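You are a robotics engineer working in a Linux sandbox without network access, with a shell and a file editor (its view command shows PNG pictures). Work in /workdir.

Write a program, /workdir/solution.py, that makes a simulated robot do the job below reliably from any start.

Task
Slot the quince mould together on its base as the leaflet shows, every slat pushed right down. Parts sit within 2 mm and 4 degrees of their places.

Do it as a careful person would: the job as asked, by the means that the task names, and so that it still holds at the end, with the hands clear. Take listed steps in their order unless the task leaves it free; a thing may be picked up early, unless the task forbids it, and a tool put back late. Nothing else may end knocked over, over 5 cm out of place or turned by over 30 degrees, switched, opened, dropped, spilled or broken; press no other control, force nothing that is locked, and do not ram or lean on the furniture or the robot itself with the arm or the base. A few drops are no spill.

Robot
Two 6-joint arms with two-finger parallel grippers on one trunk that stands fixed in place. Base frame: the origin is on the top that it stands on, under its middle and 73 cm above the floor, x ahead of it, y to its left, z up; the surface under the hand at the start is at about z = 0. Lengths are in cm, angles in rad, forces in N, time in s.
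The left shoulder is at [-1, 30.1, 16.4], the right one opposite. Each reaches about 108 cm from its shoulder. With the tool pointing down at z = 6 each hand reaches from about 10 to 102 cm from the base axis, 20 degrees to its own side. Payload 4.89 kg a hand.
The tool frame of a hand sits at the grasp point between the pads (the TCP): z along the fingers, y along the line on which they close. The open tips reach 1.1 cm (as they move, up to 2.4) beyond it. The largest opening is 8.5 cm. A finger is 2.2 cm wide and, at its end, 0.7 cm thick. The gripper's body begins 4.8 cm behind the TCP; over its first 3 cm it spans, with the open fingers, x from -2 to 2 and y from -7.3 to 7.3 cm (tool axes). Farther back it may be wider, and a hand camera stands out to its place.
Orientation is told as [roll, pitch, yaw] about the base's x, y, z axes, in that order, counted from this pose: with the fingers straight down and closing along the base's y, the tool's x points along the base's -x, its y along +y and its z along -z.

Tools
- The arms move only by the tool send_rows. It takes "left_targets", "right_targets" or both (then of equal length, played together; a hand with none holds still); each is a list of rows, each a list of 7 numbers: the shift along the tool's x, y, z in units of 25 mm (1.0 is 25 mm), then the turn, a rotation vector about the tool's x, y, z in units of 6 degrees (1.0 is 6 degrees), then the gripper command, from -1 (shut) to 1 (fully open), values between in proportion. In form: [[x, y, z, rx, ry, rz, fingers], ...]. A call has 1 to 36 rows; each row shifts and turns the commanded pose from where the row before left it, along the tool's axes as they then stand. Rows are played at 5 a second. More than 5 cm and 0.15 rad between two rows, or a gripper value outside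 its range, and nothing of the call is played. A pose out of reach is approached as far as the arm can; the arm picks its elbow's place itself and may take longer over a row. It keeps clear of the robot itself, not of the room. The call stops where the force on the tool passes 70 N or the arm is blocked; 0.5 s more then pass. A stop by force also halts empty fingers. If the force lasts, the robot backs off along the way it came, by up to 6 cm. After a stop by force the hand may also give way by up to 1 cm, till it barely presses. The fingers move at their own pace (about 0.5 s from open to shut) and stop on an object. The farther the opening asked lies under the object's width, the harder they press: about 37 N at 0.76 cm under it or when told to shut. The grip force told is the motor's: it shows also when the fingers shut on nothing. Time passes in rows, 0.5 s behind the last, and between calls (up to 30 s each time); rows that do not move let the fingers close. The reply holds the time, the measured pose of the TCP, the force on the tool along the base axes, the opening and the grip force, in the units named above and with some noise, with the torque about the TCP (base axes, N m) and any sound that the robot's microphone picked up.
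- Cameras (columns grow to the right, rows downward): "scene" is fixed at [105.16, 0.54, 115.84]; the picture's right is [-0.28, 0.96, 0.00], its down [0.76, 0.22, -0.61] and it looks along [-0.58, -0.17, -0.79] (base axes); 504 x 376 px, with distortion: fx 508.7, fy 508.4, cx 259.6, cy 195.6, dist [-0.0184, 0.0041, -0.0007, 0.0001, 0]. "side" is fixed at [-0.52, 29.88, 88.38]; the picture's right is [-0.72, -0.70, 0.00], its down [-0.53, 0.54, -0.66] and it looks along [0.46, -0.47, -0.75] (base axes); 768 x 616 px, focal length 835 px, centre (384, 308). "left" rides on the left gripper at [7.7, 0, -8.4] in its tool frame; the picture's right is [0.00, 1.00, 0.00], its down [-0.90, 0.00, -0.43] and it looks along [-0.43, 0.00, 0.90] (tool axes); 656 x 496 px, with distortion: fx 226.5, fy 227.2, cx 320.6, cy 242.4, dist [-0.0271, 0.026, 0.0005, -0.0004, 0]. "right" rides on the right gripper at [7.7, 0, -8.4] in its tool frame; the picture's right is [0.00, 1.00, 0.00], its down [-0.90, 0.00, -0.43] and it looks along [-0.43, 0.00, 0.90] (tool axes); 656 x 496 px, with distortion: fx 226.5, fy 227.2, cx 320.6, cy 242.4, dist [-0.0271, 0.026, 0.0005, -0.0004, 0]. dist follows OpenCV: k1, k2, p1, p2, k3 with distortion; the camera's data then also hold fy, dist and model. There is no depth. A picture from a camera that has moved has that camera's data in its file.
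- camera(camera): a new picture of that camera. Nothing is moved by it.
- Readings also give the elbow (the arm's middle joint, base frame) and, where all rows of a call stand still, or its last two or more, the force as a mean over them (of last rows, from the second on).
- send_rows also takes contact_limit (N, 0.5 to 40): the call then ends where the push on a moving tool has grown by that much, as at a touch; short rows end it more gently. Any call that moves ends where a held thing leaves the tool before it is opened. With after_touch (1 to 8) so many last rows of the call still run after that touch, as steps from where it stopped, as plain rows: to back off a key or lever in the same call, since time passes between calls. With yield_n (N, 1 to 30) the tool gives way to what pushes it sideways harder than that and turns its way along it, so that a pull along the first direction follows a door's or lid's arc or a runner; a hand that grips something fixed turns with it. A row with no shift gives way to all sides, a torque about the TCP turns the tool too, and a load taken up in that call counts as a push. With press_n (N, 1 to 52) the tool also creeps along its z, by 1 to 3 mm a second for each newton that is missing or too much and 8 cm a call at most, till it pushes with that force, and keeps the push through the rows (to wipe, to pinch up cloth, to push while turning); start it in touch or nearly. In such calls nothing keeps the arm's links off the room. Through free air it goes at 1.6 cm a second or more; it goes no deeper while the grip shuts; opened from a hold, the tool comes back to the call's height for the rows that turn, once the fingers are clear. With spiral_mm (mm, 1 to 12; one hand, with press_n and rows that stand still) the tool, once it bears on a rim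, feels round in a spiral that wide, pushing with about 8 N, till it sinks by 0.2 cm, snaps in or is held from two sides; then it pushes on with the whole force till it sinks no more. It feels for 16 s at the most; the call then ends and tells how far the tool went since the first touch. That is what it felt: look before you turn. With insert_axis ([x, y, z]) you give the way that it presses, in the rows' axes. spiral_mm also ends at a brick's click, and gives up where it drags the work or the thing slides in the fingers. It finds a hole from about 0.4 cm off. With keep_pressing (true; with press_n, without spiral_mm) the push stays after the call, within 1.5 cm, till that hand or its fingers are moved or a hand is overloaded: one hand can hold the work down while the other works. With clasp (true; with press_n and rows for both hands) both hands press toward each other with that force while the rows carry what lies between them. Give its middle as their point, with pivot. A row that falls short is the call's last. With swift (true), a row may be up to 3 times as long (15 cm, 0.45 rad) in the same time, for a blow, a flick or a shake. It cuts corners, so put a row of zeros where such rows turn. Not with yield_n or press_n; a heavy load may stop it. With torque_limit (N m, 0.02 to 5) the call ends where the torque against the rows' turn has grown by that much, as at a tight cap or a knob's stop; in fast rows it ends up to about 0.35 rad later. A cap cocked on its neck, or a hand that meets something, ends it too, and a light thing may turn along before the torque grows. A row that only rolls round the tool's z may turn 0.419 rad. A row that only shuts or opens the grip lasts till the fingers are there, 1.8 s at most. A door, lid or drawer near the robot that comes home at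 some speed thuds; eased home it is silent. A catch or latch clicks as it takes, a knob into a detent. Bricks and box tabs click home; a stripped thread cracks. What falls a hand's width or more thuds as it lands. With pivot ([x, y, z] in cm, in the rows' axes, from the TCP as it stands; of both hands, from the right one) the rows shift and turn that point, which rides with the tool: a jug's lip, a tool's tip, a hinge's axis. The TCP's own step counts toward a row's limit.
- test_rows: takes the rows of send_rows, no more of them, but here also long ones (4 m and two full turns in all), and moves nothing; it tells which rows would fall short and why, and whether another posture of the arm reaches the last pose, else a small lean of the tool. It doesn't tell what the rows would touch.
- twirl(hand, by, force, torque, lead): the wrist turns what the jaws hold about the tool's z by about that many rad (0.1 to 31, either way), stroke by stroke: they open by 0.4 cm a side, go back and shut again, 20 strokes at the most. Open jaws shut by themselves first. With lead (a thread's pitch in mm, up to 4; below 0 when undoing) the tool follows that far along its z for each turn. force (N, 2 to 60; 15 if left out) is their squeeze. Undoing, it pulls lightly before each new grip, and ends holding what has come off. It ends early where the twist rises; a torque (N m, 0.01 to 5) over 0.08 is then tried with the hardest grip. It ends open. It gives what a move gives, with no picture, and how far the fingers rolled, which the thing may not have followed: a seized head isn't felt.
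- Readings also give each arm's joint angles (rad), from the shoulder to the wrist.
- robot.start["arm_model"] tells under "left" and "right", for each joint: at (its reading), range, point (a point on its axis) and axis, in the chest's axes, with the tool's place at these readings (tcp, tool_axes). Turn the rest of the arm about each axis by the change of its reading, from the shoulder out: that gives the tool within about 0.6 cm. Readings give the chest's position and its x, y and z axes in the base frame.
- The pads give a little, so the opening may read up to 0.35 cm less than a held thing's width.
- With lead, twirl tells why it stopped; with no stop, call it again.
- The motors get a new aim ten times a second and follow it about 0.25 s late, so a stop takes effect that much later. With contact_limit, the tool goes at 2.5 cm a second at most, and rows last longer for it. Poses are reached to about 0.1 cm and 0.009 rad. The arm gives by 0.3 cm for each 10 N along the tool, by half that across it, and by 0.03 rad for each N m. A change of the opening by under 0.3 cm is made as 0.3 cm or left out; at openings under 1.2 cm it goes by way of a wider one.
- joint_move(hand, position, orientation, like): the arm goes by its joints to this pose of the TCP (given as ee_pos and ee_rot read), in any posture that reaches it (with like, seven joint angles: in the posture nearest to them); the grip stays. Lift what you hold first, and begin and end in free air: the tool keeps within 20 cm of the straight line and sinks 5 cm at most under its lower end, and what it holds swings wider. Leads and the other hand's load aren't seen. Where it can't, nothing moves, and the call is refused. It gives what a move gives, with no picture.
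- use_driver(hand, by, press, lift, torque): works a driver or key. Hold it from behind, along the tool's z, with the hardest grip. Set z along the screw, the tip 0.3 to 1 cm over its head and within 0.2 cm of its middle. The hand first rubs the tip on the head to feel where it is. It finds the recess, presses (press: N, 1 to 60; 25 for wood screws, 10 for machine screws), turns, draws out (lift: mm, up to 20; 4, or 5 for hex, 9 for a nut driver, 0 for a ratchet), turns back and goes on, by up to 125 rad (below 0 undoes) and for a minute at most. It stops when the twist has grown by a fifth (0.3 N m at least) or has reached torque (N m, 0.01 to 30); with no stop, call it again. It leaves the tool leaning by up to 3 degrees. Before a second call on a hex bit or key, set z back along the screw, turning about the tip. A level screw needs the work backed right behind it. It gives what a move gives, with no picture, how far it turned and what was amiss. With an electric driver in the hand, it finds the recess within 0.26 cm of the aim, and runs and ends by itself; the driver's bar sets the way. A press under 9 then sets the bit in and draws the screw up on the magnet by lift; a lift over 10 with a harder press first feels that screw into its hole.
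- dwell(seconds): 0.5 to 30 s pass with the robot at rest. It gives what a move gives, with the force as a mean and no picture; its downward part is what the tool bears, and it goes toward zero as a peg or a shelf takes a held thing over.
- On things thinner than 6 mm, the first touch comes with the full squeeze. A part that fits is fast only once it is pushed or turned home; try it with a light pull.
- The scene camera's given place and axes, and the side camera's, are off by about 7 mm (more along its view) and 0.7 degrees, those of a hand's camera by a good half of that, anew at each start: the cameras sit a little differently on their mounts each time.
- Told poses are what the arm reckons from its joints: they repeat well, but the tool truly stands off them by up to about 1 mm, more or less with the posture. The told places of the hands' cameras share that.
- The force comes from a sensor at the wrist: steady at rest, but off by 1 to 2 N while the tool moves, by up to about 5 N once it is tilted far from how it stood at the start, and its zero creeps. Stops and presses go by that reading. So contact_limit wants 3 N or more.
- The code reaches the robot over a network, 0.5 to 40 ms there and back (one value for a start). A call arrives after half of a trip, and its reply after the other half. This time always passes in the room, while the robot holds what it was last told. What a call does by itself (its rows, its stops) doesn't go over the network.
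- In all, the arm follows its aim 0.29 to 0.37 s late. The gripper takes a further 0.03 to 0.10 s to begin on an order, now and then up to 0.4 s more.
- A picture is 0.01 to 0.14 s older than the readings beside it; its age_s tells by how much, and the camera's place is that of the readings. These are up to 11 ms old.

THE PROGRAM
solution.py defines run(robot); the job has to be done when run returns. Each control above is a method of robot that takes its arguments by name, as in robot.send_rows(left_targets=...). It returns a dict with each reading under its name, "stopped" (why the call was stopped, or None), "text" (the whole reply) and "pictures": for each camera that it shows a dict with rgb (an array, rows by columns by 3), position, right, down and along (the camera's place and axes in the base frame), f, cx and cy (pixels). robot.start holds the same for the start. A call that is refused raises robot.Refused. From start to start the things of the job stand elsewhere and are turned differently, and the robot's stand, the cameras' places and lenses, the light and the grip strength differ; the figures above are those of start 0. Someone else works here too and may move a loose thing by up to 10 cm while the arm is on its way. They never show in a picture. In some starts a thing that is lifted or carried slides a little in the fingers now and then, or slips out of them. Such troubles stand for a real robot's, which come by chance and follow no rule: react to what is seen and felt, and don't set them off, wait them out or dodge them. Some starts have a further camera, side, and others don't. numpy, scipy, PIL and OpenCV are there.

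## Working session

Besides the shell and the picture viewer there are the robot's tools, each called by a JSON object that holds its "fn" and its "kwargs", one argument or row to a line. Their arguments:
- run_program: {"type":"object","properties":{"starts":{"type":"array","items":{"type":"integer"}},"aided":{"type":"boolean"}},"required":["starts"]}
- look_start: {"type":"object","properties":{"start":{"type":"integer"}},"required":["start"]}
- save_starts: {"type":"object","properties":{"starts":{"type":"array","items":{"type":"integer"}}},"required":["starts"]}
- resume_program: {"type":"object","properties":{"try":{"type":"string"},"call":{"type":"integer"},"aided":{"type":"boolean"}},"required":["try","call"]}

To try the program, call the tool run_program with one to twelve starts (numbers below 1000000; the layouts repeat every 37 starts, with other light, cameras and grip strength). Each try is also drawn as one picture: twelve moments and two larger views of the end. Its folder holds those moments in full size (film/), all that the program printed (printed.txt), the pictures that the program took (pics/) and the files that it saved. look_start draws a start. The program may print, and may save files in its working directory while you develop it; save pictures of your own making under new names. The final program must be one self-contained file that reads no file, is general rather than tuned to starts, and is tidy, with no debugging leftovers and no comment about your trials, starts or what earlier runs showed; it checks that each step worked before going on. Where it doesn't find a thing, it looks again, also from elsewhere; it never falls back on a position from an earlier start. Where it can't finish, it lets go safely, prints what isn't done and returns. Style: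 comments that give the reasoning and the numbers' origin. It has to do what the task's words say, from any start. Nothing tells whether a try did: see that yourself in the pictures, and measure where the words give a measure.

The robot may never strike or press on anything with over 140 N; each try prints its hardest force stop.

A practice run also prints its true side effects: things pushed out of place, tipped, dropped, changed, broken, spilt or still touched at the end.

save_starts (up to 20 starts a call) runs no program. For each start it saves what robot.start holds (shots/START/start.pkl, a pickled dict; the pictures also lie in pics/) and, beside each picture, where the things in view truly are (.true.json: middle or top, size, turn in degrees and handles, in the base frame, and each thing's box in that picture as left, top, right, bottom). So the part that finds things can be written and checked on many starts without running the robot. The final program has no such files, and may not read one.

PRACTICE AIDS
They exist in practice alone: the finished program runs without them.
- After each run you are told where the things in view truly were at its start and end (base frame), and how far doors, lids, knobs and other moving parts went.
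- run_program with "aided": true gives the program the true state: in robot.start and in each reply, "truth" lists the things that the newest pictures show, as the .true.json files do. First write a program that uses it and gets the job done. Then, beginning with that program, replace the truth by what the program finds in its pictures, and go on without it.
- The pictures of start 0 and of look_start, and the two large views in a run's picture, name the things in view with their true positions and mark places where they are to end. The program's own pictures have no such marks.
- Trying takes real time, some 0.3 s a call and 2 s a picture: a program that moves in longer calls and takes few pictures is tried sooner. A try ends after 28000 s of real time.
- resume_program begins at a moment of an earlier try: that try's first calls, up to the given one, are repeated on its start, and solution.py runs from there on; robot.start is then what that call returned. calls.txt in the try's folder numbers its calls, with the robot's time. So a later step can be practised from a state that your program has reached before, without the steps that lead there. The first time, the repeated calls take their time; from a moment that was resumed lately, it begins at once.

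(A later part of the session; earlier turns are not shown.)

```bash
cd /workdir && wc -l src/*.py && cat src/b_scene.py
```

```text
  456 src/a_geom.py
  184 src/b_scene.py
  234 src/c_find.py
  135 src/d_arm.py
  488 src/e_task.py
   76 src/z_debug.py
 1573 total


# ------------------------------------------------------------------ what is known of the table
class Scene:
    """The boards and parts, and where the pictures last showed them."""

    def __init__(self):
        self.base = Board("base", (13.0, 8.5), BASE_TOP)
        rail_holder = Board("rail holder", (12.7, 7.2), HOLDER_TOP)
        slat_holder = Board("slat holder", (8.7, 9.6), HOLDER_TOP)
        self.boards = [self.base, rail_holder, slat_holder]
        # In the leaflet's order: the rails, the two thin slats, the two end slats.
        self.rails = [Part(name, True, RAIL_PLACES[k][1], rail_holder, k - 1, at(0, RAIL_PLACES[k][0], MOULD_HEIGHT))
                      for name, k in (("middle rail", 1), ("first side rail", 0), ("second side rail", 2))]
        self.slats = [Part(name, False, SLAT_PLACES[k][1], slat_holder, 1.5 - k,
                           at(SLAT_PLACES[k][0], 0, MOULD_HEIGHT, np.pi / 2))
                      for name, k in (("first thin slat", 1), ("second thin slat", 2),
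                                      ("first end slat", 0), ("second end slat", 3))]
        self.parts = self.rails + self.slats
        self.leaflet = []

    def standing_on(self, board):
        """The parts that stand in the board, with their poses in its frame."""
        if board is self.base:
            return [(p, p.place) for p in self.parts if p.where == "base"]
        return [(p, p.slot) for p in self.parts if p.where == "holder" and p.holder is board]

    def shift_rail(self, rail, x):
        """A rail sits at x along its groove. The slats' places follow the mean of the three rails."""
        for slat in self.slats:
            slat.place[0, 3] += (x - rail.place[0, 3]) / len(self.rails)
        rail.place[0, 3] = x

    def poses(self, without=None):
        """The parts on the table whose poses are known, with these."""
        poses = [(p, board.pose @ T) for board in self.boards if board.pose is not None for p, T in self.standing_on(board)]
        poses = [(p, T if p.seen is None else p.seen) for p, T in poses]
        poses += [(p, p.seen) for p in self.parts if p.where == "loose" and p.seen is not None]
        return [(p, T) for p, T in poses if p is not without]

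    def boxes(self, without=None):
        """All that is known to stand on the table."""
        boards = [board.box() for board in self.boards if board.pose is not None]
        return self.leaflet + boards + [p.box(T) for p, T in self.poses(without)]

    def edges(self, view, without=None):
        """Points, close together, on all edges of known things that this view may show."""
        edges = [moved(p.outline()[0], T) for p, T in self.poses(without)]
        for board in self.boards:
            if board.pose is not None:
                edges.append(moved(self.board_model(board)(view, board.pose), board.pose))
                edges.append(moved(rectangle(0, *board.half, ANY), board.pose @ at(z=-board.top)))
        edges = np.vstack(edges)
        edges = edges[view.sees(edges[:, :3], self.boxes(without), margin=0)]
        return np.vstack([edges + np.c_[s * edges[:, 3:6], np.zeros((len(edges), 7))] for s in (-0.15, 0, 0.15)])

    def spot_leaflet(self, views):
        """The leaflet faces the robot and leans back by 0.35 rad. Its foot is the nearest paper beyond the base."""
        paper = []
        for view in views:
            grid, redness, seen = view.plan(0)
            patches = seen & (np.abs(redness - 0.13) < 0.05)
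            paper.append(grid[cv2.erode(patches.astype(np.uint8), np.ones((9, 3))) > 0])
        paper = np.vstack(paper)
        paper = paper[(paper[:, 0] > self.base.pose[0, 3] + 6) & (np.abs(paper[:, 1] - self.base.pose[1, 3]) < 35)]
        if len(paper) > 200:
            foot = np.percentile(paper[:, 0], 1)
            right, left = np.percentile(paper[paper[:, 0] < foot + 2, 1], (1, 99))
            self.leaflet = [(at(foot - 1.2, (left + right) / 2) @ pitched(0.35) @ at(10, 0, 13), np.array([10, (left - right) / 2 + 3, 16]))]
            log("leaflet", foot, right, left)  # DBG

    def board_model(self, board):
        """Only empty grooves show a rim, and the flowers are lost in shade once slats surround them."""
        standing = self.standing_on(board)
        if board is self.base:
            empty = [(p, p.place) for p in self.rails if p.where != "base"]
        else:
            empty = [(p, p.slot) for p in self.parts if p.holder is board and p.where != "holder"]
        marks = [rectangle(0, *board.half, RIM)]
        marks += [rectangle(T[1, 3], p.length / 2 + PLAY, p.thickness / 2 + PLAY, DARKER, inward=True) for p, T in empty]
        if board is self.base and all(p.is_rail for p, _ in standing):
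            marks.append(flowers())

        def model(view, T):
            tops = [moved(p.top_edges(apply(inv(T @ Q), view.eye)), Q) for p, Q in standing if board is not self.base]
            edges = np.vstack(marks + tops)
            return edges[view.sees(apply(T, edges[:, :3]), [p.box(T @ Q) for p, Q in standing])]
        return model

    def spot(self, views, board, search=False):
        """The board's pose in these views, or None. It is looked for where it was, with search also elsewhere."""
        model, view = self.board_model(board), views[0]
        # Boards lie flat, but an uncalibrated camera makes them seem a little off the table.
        spread = [1, 1, 0.1, 0.004, 0.004, 0.1] if view.calibrated else [1, 1, 0.4, 0.015, 0.015, 0.1]

        def fits():
            if board.pose is not None:
                yield fit(views, model, board.pose, spread, (3, 2, 1.5, 1.5))
                yield fit(views, model, board.pose, spread, (10, 6, 3, 1.5, 1.5))
            if search:
                starts = [facing(T, 0 if board.pose is None else yaw_of(board.pose))
                          for T in view.wood_blocks(board.half, board.top)]
                starts = [levelled(fit(views, model, T, spread, (12, 8, 5)).pose, board.top) for T in starts]
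                yield from sorted((fit(views, model, T, spread) for T in starts), key=lambda f: -f.share)

        for found in fits():
            log(" spot", view.no, board.name, fmt(found.pose), round(found.share, 2), found.count)  # DBG
            if found.share > (0.62 if board is self.base else 0.55) and found.count > 80:
                board.pose = levelled(found.pose, board.top)
                return found.pose
        return None

    def top_model(self, part, others=()):
        def model(view, T):
            edges = part.top_edges(apply(inv(T), view.eye))
            return edges[view.sees(apply(T, edges[:, :3]), others, margin=0)]
        return model

    def stands_at(self, views, part, T):
        """Fit of a part that should stand at T. In its groove it may lean by up to 0.15 rad either way."""
        foot = at(z=-part.height)
        model = self.top_model(part, self.boxes(without=part))
        fits = [fit(views, model, T @ foot @ rolled(lean) @ inv(foot), [0.1, 0.15, 0.2, 0, 0.02, 0.01], (4, 2, 1.5))
                for lean in (0, -0.06, 0.06, -0.13, 0.13)]
        return max(fits, key=lambda f: f.share + 0.15 * (f is fits[0]))

    def review(self, views):
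        """After a fall: note anew how the boards lie, and how the parts that stand in them lean."""
        self.spot_leaflet(views)
        for board in self.boards:
            self.spot(views, board)
            for part, T in self.standing_on(board):
                found = self.stands_at(views, part, board.pose @ T)
                part.seen = found.pose if found.share > 0.4 else None


def grasp_in(view, part):
    """Where the part sits in the fingers now, and how well the picture bears that out (0 to 1).

    It can only move in the plane of the pads. A grid of such slides is scored against the picture,
    the best are refined, and one of them replaces the old grasp only if it is clearly better.
    """
    pads = at(z=-1.3)

    def model(view, T):
        edges = part.top_edges(apply(inv(T), view.eye))
        points = apply(T, edges[:, :3])
        return edges[view.sees(points, margin=0) & (np.abs(apply(inv(view.hand), points)[:, 0]) > 1.5)]

    def scores(grasps, like, blur, every=1):
        edges = model(view, view.hand @ like)[::every]
        # The edges across the part tell how it slid; of the long ones, the near stretch tells its depth.
        across = np.abs(edges[:, 4]) > 0.5
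        weight = np.where(across, 1, norm(apply(view.hand @ like, edges[:, :3]) - view.eye, axis=1) ** -2)
        for kind in (across, ~across):
            weight[kind] *= 0.5 / (weight[kind].sum() + 1e-9)
        poses = view.hand @ grasps
        seen = view.support(apply_all(poses, edges[:, :3]), apply_all(poses, edges[:, 3:6], False), blur) @ weight
        # Weight pulls a part down. The farther it sinks, the more it may also have shifted along and turned.
        change = inv(pads) @ grasps @ inv(part.grasp) @ pads
        x, z, pitch = change[:, 0, 3], change[:, 2, 3], change[:, 0, 2]
        sunk = np.maximum(-z, 0)
        odd = (x / (0.3 + sunk)) ** 2 + (z / np.where(z > 0, 0.3, 4)) ** 2 + (pitch / (0.04 + 0.12 * sunk)) ** 2
        return seen - 0.25 * odd / (odd + 2)

    def refined(grasp, spread):
        grasp = inv(view.hand) @ fit([view], model, view.hand @ grasp, spread, (3, 1.5, 1.5)).pose
        return grasp, scores(grasp[None], grasp, 0.8)[0]

    kept, score = refined(part.grasp, [0.1, 0.05, 0.05, 0, 0.005, 0.005])
    turned = np.array([pads @ pitched(a) @ inv(pads) @ kept for a in np.arange(-0.3, 0.25, 0.012)])
    grid, rough = [], []
    for x in np.arange(-2.5, 2.6, 0.5):  # Each stretch has other edges in sight.
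        shifts = [at(x + dx, 0, z) for dx in np.arange(-0.2, 0.21, 0.1) for z in np.arange(-2.6, 0.9 - abs(x), 0.1)]
        grid.append((np.array(shifts)[:, None] @ turned).reshape(-1, 4, 4))
        rough.append(scores(grid[-1], at(x, 0, -abs(x)) @ kept, 1.5, every=3))
    grid, rough = np.vstack(grid), np.concatenate(rough)
    slid = []
    for _ in range(10):
        best = grid[rough.argmax()]
        rough[(norm(grid[:, :3, 3] - best[:3, 3], axis=1) < 0.25) & (np.abs(grid[:, 0, 2] - best[0, 2]) < 0.03)] = -1
        slid.append(refined(best, [0.1, 0.05, 0.1, 0, 0.008, 0.005]))
    other = max(slid, key=lambda s: s[1])
    return other if other[1] > score + 0.08 else (kept, score)
```

```bash
cd /workdir && cat src/a_geom.py
```

```text
"""Slot the quince mould together."""
from collections import namedtuple
from contextlib import suppress
from itertools import permutations, product

import cv2
import numpy as np
from numpy.linalg import inv, norm
from scipy.ndimage import gaussian_filter1d
from scipy.optimize import least_squares
from scipy.spatial.transform import Rotation

BASE_TOP = 2.6
GROOVE_DEPTH = 0.7
MOULD_HEIGHT = 4.5
PLAY = 0.06
HOLDER_TOP = 1.8
HOLDER_FLOOR = 0.8
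HOLDER_PITCH = 4.8
THICK, THIN = 1.0, 0.6
BEVEL = 0.2
NOTCH_PLAY = 0.045
NOTCH_DEPTH = 2.3
RAIL_PLACES = ((-5.6, THICK), (0.0, THIN), (5.6, THICK))
SLAT_PLACES = ((-9.3, THICK), (-3.1, THIN), (3.1, THIN), (9.3, THICK))

FLIP = np.diag([-1.0, 1.0, -1.0])
MOUNT = np.array([[0, 0.9023, 0.4311, -7.7],
                  [1, 0, 0, 0],
                  [0, 0.4311, -0.9023, 8.4],
                  [0, 0, 0, 1]])
MAX_OPENING = 8.5
TIP = 2.4
SCATTER = np.repeat([0.08, 0.006], 3)
CARRY_Z = 14.5
SEARCH_Z = 17.0
SURVEY_Z = 30.0
SEAT_TOLERANCE = (0.25, 0.22, 0.35)
MEETING = (28.0, 0.0, 25.0)
WOOD = 0.2
CELL = 0.33


class Trouble(Exception):
    """A step has failed in a way that the program cannot mend."""


class Setback(Exception):
    """A step has failed, and is worth another try."""


def pose(shift=(0, 0, 0), turn=(0, 0, 0)):
    T = np.eye(4)
    T[:3, :3] = Rotation.from_rotvec(turn).as_matrix()
    T[:3, 3] = shift
    return T


def at(x=0.0, y=0.0, z=0.0, yaw=0.0):
    return pose((x, y, z), (0, 0, yaw))


def rolled(angle):
    return pose(turn=(angle, 0, 0))


def pitched(angle):
    return pose(turn=(0, angle, 0))


def apply(T, points):
    return np.asarray(points, float) @ T[:3, :3].T + T[:3, 3]


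def apply_all(poses, points, shift=True):
    return np.einsum("nij,mj->nmi", poses[:, :3, :3], points) + shift * poses[:, None, :3, 3]


def twist(T):
    return np.r_[T[:3, 3], Rotation.from_matrix(T[:3, :3]).as_rotvec()]


def yaw_of(T):
    return np.arctan2(T[1, 0], T[0, 0])


def wrap(angle, period=2 * np.pi):
    return (angle + period / 2) % period - period / 2


def levelled(T, z=None):
    return at(T[0, 3], T[1, 3], T[2, 3] if z is None else z, yaw_of(T))


def facing(T, yaw=0.0):
    """T or T turned half round, whichever points nearer to the given yaw."""
    return T if abs(wrap(yaw_of(T) - yaw)) <= np.pi / 2 else T @ at(yaw=np.pi)


# ------------------------------------------------------------------ boxes: (pose, half size)
def box(x, y, z):
    """The box that spans these three ranges."""
    low, high = np.transpose([x, y, z])
    return pose((low + high) / 2), np.abs(high - low) / 2


def carried(T, boxes):
    return [(T @ Q, half) for Q, half in boxes]


def tip_reach(opening):
    """The fingers swing on links 5.72 long, so their tips reach 2.4 beyond the TCP when shut and 1.1 when open."""
    return np.sqrt(5.72 ** 2 - (opening / 2 - 0.55) ** 2) - 3.28


def gripper(opening):
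    """Fingers, knuckles and body in the hand's frame, as the hand's own camera shows them."""
    y, z = opening / 2, -tip_reach(opening)
    fingers = [box((-wide, wide), (s * y, s * (y + thick)), (z + low, z + high)) for s in (-1, 1)
               for wide, thick, low, high in ((1.15, 0.9, 0, 1), (1.15, 1.45, 1, 4.2), (1.9, 3.2, 4.2, 6.2))]
    span = 6.1 + 0.15 * opening
    return fingers + [box((-2, 2), (-span, span), (4.6, 8.2)), box((-3.4, 3.4), (-3.8, 3.8), (6.1, 12.7))]


def whole_hand(opening):
    """The gripper with its camera and the wrist."""
    return gripper(opening) + [box((-10, 0), (-3, 3), (6.8, 12)), box((-6, 6), (-6, 6), (14, 30))]


def clearance(poses, boxes, obstacles):
    """For each pose, the least gap between the boxes that it carries and the obstacles; not above 0 if they meet."""
    gaps = np.full(len(poses), np.inf)
    for (T, own), (Q, other) in product(boxes, obstacles):
        relative = inv(Q) @ poses @ T
        R = relative[:, :3, :3]
        # Two boxes that don't meet are parted along an axis of one of them, or across one axis of each.
        mine = R.transpose(0, 2, 1)
        crossed = np.cross(mine[:, :, None], np.eye(3)).reshape(-1, 9, 3)
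        crossed = crossed + (1e-9, 0, 0)
        axes = np.hstack([mine, np.broadcast_to(np.eye(3), R.shape), crossed / norm(crossed, axis=2, keepdims=True)])
        apart = np.abs(axes @ relative[:, :3, 3:])[..., 0] - np.abs(axes @ R) @ own - np.abs(axes) @ other
        gaps = np.minimum(gaps, apart.max(1))
    return gaps


def free_path(eye, rays, boxes, margin):
    """How far each unit ray from eye gets before it meets one of the boxes."""
    distance = np.full(len(rays), 1e3)
    for T, half in boxes:
        start, ray = apply(inv(T), eye), rays @ T[:3, :3] + 1e-12
        a, b = (-half - margin - start) / ray, (half + margin - start) / ray
        enter, leave = np.minimum(a, b).max(1), np.maximum(a, b).min(1)
        distance = np.where((enter < leave) & (leave > 0), np.minimum(distance, enter), distance)
    return distance


# ------------------------------------------------------------------ edge models
ANY, DARKER, LINE, RIM = range(4)


def edge(a, b, out, kind, step=0.3, trim=0.2):
    a, b = np.array(a, float), np.array(b, float)
    length = norm(b - a)
    along = (b - a) / length
    s = np.linspace(trim, length - trim, max(3, int(length / step)))
    return np.hstack([a + s[:, None] * along, np.tile(np.r_[along, out, kind], (len(s), 1))])


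def rectangle(y, hx, hy, kind, inward=False):
    k = -1 if inward else 1
    sides = []
    for s in (-1, 1):
        sides.append(edge((-hx, y + s * hy, 0), (hx, y + s * hy, 0), (0, s * k, 0), kind))
        sides.append(edge((s * hx, y - hy, 0), (s * hx, y + hy, 0), (s * k, 0, 0), kind, step=0.2))
    return np.vstack(sides)


def flowers():
    petal, arc = np.meshgrid(np.arange(6) * np.pi / 3, np.linspace(-1.5, 1.5, 7))
    ray = lambda a: np.stack([np.cos(a), np.sin(a), 0 * a], -1).reshape(-1, 3)
    out = ray(petal + arc)
    ring = np.hstack([0.98 * ray(petal) + 0.445 * out, np.cross((0, 0, 1), out), out,
                      np.full((len(out), 1), LINE)])
    return np.vstack([ring + np.r_[x, y, np.zeros(8)] for x in (-6.125, 0, 6.125) for y in (-2.71, 2.71)])


def moved(edges, T):
    R = T[:3, :3]
    return np.hstack([apply(T, edges[:, :3]), edges[:, 3:6] @ R.T, edges[:, 6:9] @ R.T, edges[:, 9:]])


class Part:
    """A rail or a slat. Its frame is in the middle of its top edge, x along it and z up."""

    def __init__(self, name, is_rail, thickness, holder, slot, place):
        self.name, self.is_rail, self.thickness, self.holder = name, is_rail, thickness, holder
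        self.length, self.height = (23.0, 5.2) if is_rail else (15.0, 4.5)
        self.slot = at(y=slot * HOLDER_PITCH, z=HOLDER_FLOOR - HOLDER_TOP + self.height)
        self.place = place
        # The usual grasp: deep, and on a slat 2.6 off its middle so that the fingers go between the rails.
        self.hold = at(0, 0, 0.7) if is_rail else at(-2.6, 0, 0.5)
        self.where = "holder"  # then "hand", "base", or "loose" if it is anywhere else
        self.grasp = None  # its pose in the hand's frame
        self.width = thickness  # what the fingers span in that grasp
        self.ready = True  # whether it can be set in from that grasp
        self.seen = None  # its pose in the last search for a loose part
        self.near = None  # where to begin that search
        cuts = [-self.length / 2]
        for x, width in SLAT_PLACES if is_rail else RAIL_PLACES:
            cuts += [x - width / 2 - NOTCH_PLAY, x + width / 2 + NOTCH_PLAY]
        cuts.append(self.length / 2)
        corners = np.array([(x, 0, z) for a, b in zip(cuts[::2], cuts[1::2]) for x, z in (
            (a, -NOTCH_DEPTH), (a, -BEVEL), (a + BEVEL, 0), (b - BEVEL, 0), (b, -BEVEL), (b, -NOTCH_DEPTH))])
        corners[[0, -1], 2] = -self.height
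        # Clockwise round the face; a slat is a rail's shape turned over.
        self.corners = corners if is_rail else corners * (-1, 1, -1) - (0, 0, self.height)
        self.sides = list(zip(self.corners, np.roll(self.corners, -1, axis=0)))

    def lose(self, near):
        self.where, self.seen, self.near = "loose", None, near[:2, 3].copy()

    def box(self, T):
        return T @ at(z=-self.height / 2), np.array([self.length, self.thickness, self.height]) / 2

    def outline(self):
        """The edges round both faces, and for each the normals of the two sides on which it can be seen."""
        edges, normals = [], []
        for a, b in self.sides:
            if norm(b - a) > 0.5:
                out = np.cross(b - a, (0, 1, 0)) / norm(b - a)
                outer = abs(a[2] - b[2]) > 3 or max(abs((a + b)[2] + self.height) - self.height, -1) > -0.01
                for face in np.array([(0, -1, 0), (0, 1, 0)]):
                    edges.append(edge(a + face * self.thickness / 2, b + face * self.thickness / 2, out, ANY, step=0.45))
                    normals += [(face, out if outer else face)] * len(edges[-1])
        return np.vstack(edges), np.array(normals)

    def top_edges(self, eye):
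        """The top's long edges, and those edges across the thickness that show from the point eye."""
        half = np.array([0, self.thickness / 2, 0])
        edges = [edge(a + s * half, b + s * half, s * half, ANY, trim=0.1)
                 for a, b in self.sides if a[2] == b[2] == 0 for s in (-1, 1)]
        face = self.corners[:, ::2].astype(np.float32)
        sight = (eye - self.corners)[:, ::2]
        sight /= norm(sight, axis=1, keepdims=True)
        taken = []
        for k in np.argsort(np.abs(self.corners[:, 2] + BEVEL)):
            corner = self.corners[k]
            clear = all(cv2.pointPolygonTest(face, tuple(corner[::2] + d * sight[k]), False) < 0
                        for d in (0.05, 0.3, 0.6, 1.2, 2.0))
            if clear and corner[2] > -3 and all(norm(sight[k] - other) > 0.014 for other in taken):
                taken.append(sight[k])
                edges.append(edge(corner - half, corner + half, (1, 0, 0), ANY, step=0.12, trim=0.13))
        return np.vstack(edges)


class Board:
    """The base or a holder: a flat block with grooves. Its frame is in the middle of its top."""

    def __init__(self, name, half, top):
        self.name, self.half, self.top = name, half, top
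        self.pose = None

    def box(self):
        return self.pose @ at(z=-self.top / 2), np.array([*self.half, self.top / 2])


# ------------------------------------------------------------------ pictures
def direction(d):
    """Which of 8 directions, 22.5 degrees apart, a line along d in a picture has."""
    return np.round(np.arctan2(d[..., 1], d[..., 0]) * 8 / np.pi).astype(int) % 8


class View:
    """One picture with its camera."""

    def __init__(self, picture, eye_error, opening):
        self.rgb = picture["rgb"].astype(np.float32)
        self.told = np.eye(4)
        axes = np.stack([picture["right"], picture["down"], picture["along"]], 1)
        self.told[:3, :3] = Rotation.from_matrix(axes).as_matrix()
        self.told[:3, 3] = picture["position"]
        self.calibrated = eye_error is not None
        self.camera = self.told @ eye_error if self.calibrated else self.told
        self.hand = self.told @ inv(MOUNT)
        self.focal = np.array([picture["f"], picture.get("fy", picture["f"])])
        self.centre = np.array([picture["cx"], picture["cy"]])
        self.dist = picture.get("dist", np.zeros(5))
        self.maps = {}
        self.boxes = carried(self.hand, gripper(opening))

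    @property
    def eye(self):
        return self.camera[:3, 3]

    def project(self, points):
        q = (points - self.eye) @ self.camera[:3, :3]
        depth = np.maximum(q[..., 2], 1e-3)
        x, y = q[..., 0] / depth, q[..., 1] / depth
        r = x * x + y * y
        k1, k2, p1, p2, k3 = self.dist
        gain = 1 + np.minimum(r, 4) * (k1 + np.minimum(r, 4) * (k2 + np.minimum(r, 4) * k3))
        bent = np.stack([x * gain + 2 * p1 * x * y + p2 * (r + 2 * x * x),
                         y * gain + p1 * (r + 2 * y * y) + 2 * p2 * x * y], -1)
        return np.clip(bent * self.focal + self.centre, -1e4, 1e4)

    def sees(self, points, boxes=(), margin=0.1):
        uv = self.project(points)
        size = np.array(self.rgb.shape[1::-1])
        inside = ((uv > 4) & (uv < size - 5)).all(1)
        distance = norm(points - self.eye, axis=1)
        free = free_path(self.eye, (points - self.eye) / distance[:, None], self.boxes + list(boxes), margin)
        return inside & (distance < free + 0.4 + 2 * margin)

    def sample(self, uv, image=None):
        uv, image = uv.astype(np.float32), self.rgb if image is None else image
        return cv2.remap(image, uv[..., 0], uv[..., 1], cv2.INTER_LINEAR, borderMode=cv2.BORDER_REPLICATE)

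    def find_edges(self, edges, reach):
        """Search across each model edge point, reach pixels either way."""
        uv = self.project(edges[:, :3])
        along = self.project(edges[:, :3] + 0.01 * edges[:, 3:6]) - uv
        along /= norm(along, axis=1, keepdims=True) + 1e-12
        across = np.stack([-along[:, 1], along[:, 0]], 1)
        outward = self.project(edges[:, :3] + 0.01 * edges[:, 6:9]) - uv
        across *= np.sign(np.sum(across * outward, 1, keepdims=True))
        step, pad = 0.25, 8
        s = step * np.arange(-round(reach / step) - pad, round(reach / step) + pad + 1)
        line = uv[:, None] + s[:, None] * across[:, None]
        colour = sum(self.sample(line + k * along[:, None]) for k in (-0.8, 0, 0.8)) / 3
        slope = gaussian_filter1d(colour, 0.6 / step, axis=1, order=1) / step
        bend = gaussian_filter1d(colour.mean(2), 0.6 / step, axis=1, order=2) / step ** 2
        change = norm(slope, axis=2) / np.sqrt(3)
        rim = np.maximum(2 * (slope[..., 1] - slope[..., 0]), 0.5 * change)
        strength = np.choose(edges[:, 9:].astype(int), [change, -slope.mean(2), bend, rim])
        strength = strength / (colour.mean(2) + 25)
        a, b, c = strength[:, pad - 1:-pad - 1], strength[:, pad:-pad], strength[:, pad + 1:-pad + 1]
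        peaks = np.where((b >= a) & (b > c), b, 0) * (1 - 0.5 * (s[pad:-pad] / reach) ** 2)
        pick = np.arange(len(uv)), peaks.argmax(1)
        a, b, c = a[pick], b[pick], c[pick]
        found = (peaks[pick] > 0) & (b > 0.025)
        offset = s[pick[1] + pad] + step * np.where(found, (a - c) / (2 * (a - 2 * b + c) - 1e-9), 0)
        return uv + offset[:, None] * across, across, found

    def edge_maps(self, blur):
        """For each of 8 directions, how close every pixel is to an edge that runs that way (0 to 1)."""
        if blur not in self.maps:
            smooth = cv2.GaussianBlur(self.rgb, (0, 0), 0.8)
            gy, gx = np.gradient(smooth, axis=(0, 1))
            tensor = ((gx + 1j * gy) ** 2).mean(2)
            strength = (np.sqrt(np.abs(tensor)) / (smooth.mean(2) + 25)).astype(np.float32)
            normal = np.angle(tensor) / 2
            v, u = np.indices(strength.shape, np.float32)
            crest = np.clip((strength - 0.01) / 0.025, 0, 1)
            for s in (-1, 1):
                crest *= strength >= cv2.remap(strength, u + s * np.cos(normal), v + s * np.sin(normal), cv2.INTER_LINEAR)
            lines = [crest * (np.abs(wrap(normal - np.pi / 2 - k * np.pi / 8, np.pi)) < 0.33) for k in range(8)]
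            self.maps[blur] = np.minimum(1, [cv2.GaussianBlur(m, (0, 0), blur) * blur * 2.5 for m in lines])
        return self.maps[blur]

    def cells(self, points, along):
        """Where edges at these points (arrays of any shape) fall in the edge maps, and whether inside them."""
        uv = self.project(points)
        k = direction(self.project(points + 0.05 * along) - uv)
        pixel = np.round(uv).astype(int)
        nearest = np.clip(pixel, 0, np.array(self.rgb.shape[1::-1]) - 1)
        return k, nearest, (nearest == pixel).all(-1)

    def support(self, points, along, blur):
        """How well the picture bears out edges at these points; 0 outside it."""
        k, pixel, inside = self.cells(points, along)
        return self.edge_maps(blur)[k, pixel[..., 1], pixel[..., 0]] * inside

    def redness(self):
        """Log of red over green, counted from the cloth: paper has about 0.13, and wood over 0.28."""
        smooth = cv2.GaussianBlur(self.rgb, (0, 0), 1) + 8
        ratio = np.log(smooth[..., 0] / smooth[..., 1])
        return ratio - np.percentile(ratio, 8)

    def rays(self, uv):
        """The unit directions, in the base frame, in which these pixels look."""
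        flat = cv2.undistortPoints((uv - self.centre)[:, None] / self.focal, np.eye(3), np.array(self.dist))[:, 0]
        rays = np.c_[flat, np.ones(len(flat))] @ self.camera[:3, :3].T
        return rays / norm(rays, axis=1, keepdims=True)

    def plan(self, z):
        """The picture redrawn on the plane at height z: grid points, their redness, and which are in sight."""
        reach = 1.3 * (self.eye[2] - z)
        xs, ys = (np.arange(c - reach, c + reach, CELL) for c in self.eye[:2])
        grid = np.stack(np.meshgrid(xs, ys, [z]), -1)[:, :, 0]
        seen = self.sees(grid.reshape(-1, 3), margin=0.3).reshape(grid.shape[:2])
        return grid, self.sample(self.project(grid), self.redness()), seen

    def wood_blocks(self, half, z, count=5):
        """The likeliest poses of a wooden rectangle of that size on the cloth."""
        grid, redness, seen = self.plan(z)
        wood = np.where(seen, np.clip((redness - WOOD) / 0.08, -1, 1), 0).astype(np.float32)
        n = int((np.hypot(*half) + 3) / CELL)
        u, v = np.meshgrid(*[np.arange(-n, n + 1) * CELL] * 2)
        best, best_yaw = np.full(wood.shape, -9.0), np.zeros(wood.shape)
        for yaw in np.radians(np.arange(-90, 90, 2.5)):
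            c, s = np.cos(yaw), np.sin(yaw)
            out = np.maximum(np.abs(c * u + s * v) - half[0], np.abs(c * v - s * u) - half[1])
            inner, band, ring = out < 0, (out < 0) & (out > -1.5), (out >= 0) & (out < 1.5)
            kernel = inner / inner.sum() + band / band.sum() - ring / ring.sum()
            score = cv2.filter2D(wood, -1, kernel.astype(np.float32), borderType=cv2.BORDER_CONSTANT)
            best_yaw[score > best] = yaw
            best = np.maximum(best, score)
        poses = []
        for _ in range(count):
            k = np.unravel_index(best.argmax(), best.shape)
            if best[k] < 1.2:
                break
            poses.append(at(*grid[k][:2], z, best_yaw[k]))
            best[norm(grid - grid[k], axis=2) < 2.5] = -9
        return poses



Fit = namedtuple("Fit", "pose share count")


def fit(views, model, start, spread, reaches=(6, 3, 1.5, 1.5)):
    """The pose near start that lays a thing's edges on those in the pictures.

    model(view, pose) gives the edges in sight; spread is how far each of the six coordinates may be
    expected to be off. Also told: how many edge points were found within 0.8 px, and their share.
    The share is the lower of that of the lengthwise and of the other edges, since a model that is
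    shifted along the grooves still fits all lengthwise ones.
    """
    spread = np.maximum(np.asarray(spread, float), 1e-5)
    x = np.zeros(6)

    def placed(x):
        return start @ pose(x[:3], x[3:])

    def miss(x):
        return np.concatenate([np.sum((view.project(apply(placed(x), edges[:, :3])) - target) * across, 1)
                               for view, edges, target, across, _ in matches])

    for reach in reaches:
        sighted = [(view, model(view, placed(x))) for view in views]
        matches = [(view, edges, *view.find_edges(moved(edges, placed(x)), reach))
                   for view, edges in sighted if len(edges) >= 15]
        if not matches:
            return Fit(start, 0.0, 0)
        found = np.concatenate([match[4] for match in matches])
        for _ in range(4):
            r = miss(x)
            J = np.stack([(miss(x + 1e-4 * e) - r) / 1e-4 for e in np.eye(6)], 1)
            w = found / (1 + (r / (0.25 * reach)) ** 2)
            x = x - np.linalg.solve(J.T @ (J * w[:, None]) + np.diag(spread ** -2.0),
                                    J.T @ (w * r) + x / spread ** 2)
    good = found & (np.abs(miss(x)) < 0.8)
    lengthwise = np.concatenate([np.abs(match[1][:, 3]) > 0.7 for match in matches])
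    share = min((good[kind].sum() + 2 * good.mean()) / (kind.sum() + 2) for kind in (lengthwise, ~lengthwise))
    return Fit(placed(x), share, int(good.sum()))
```

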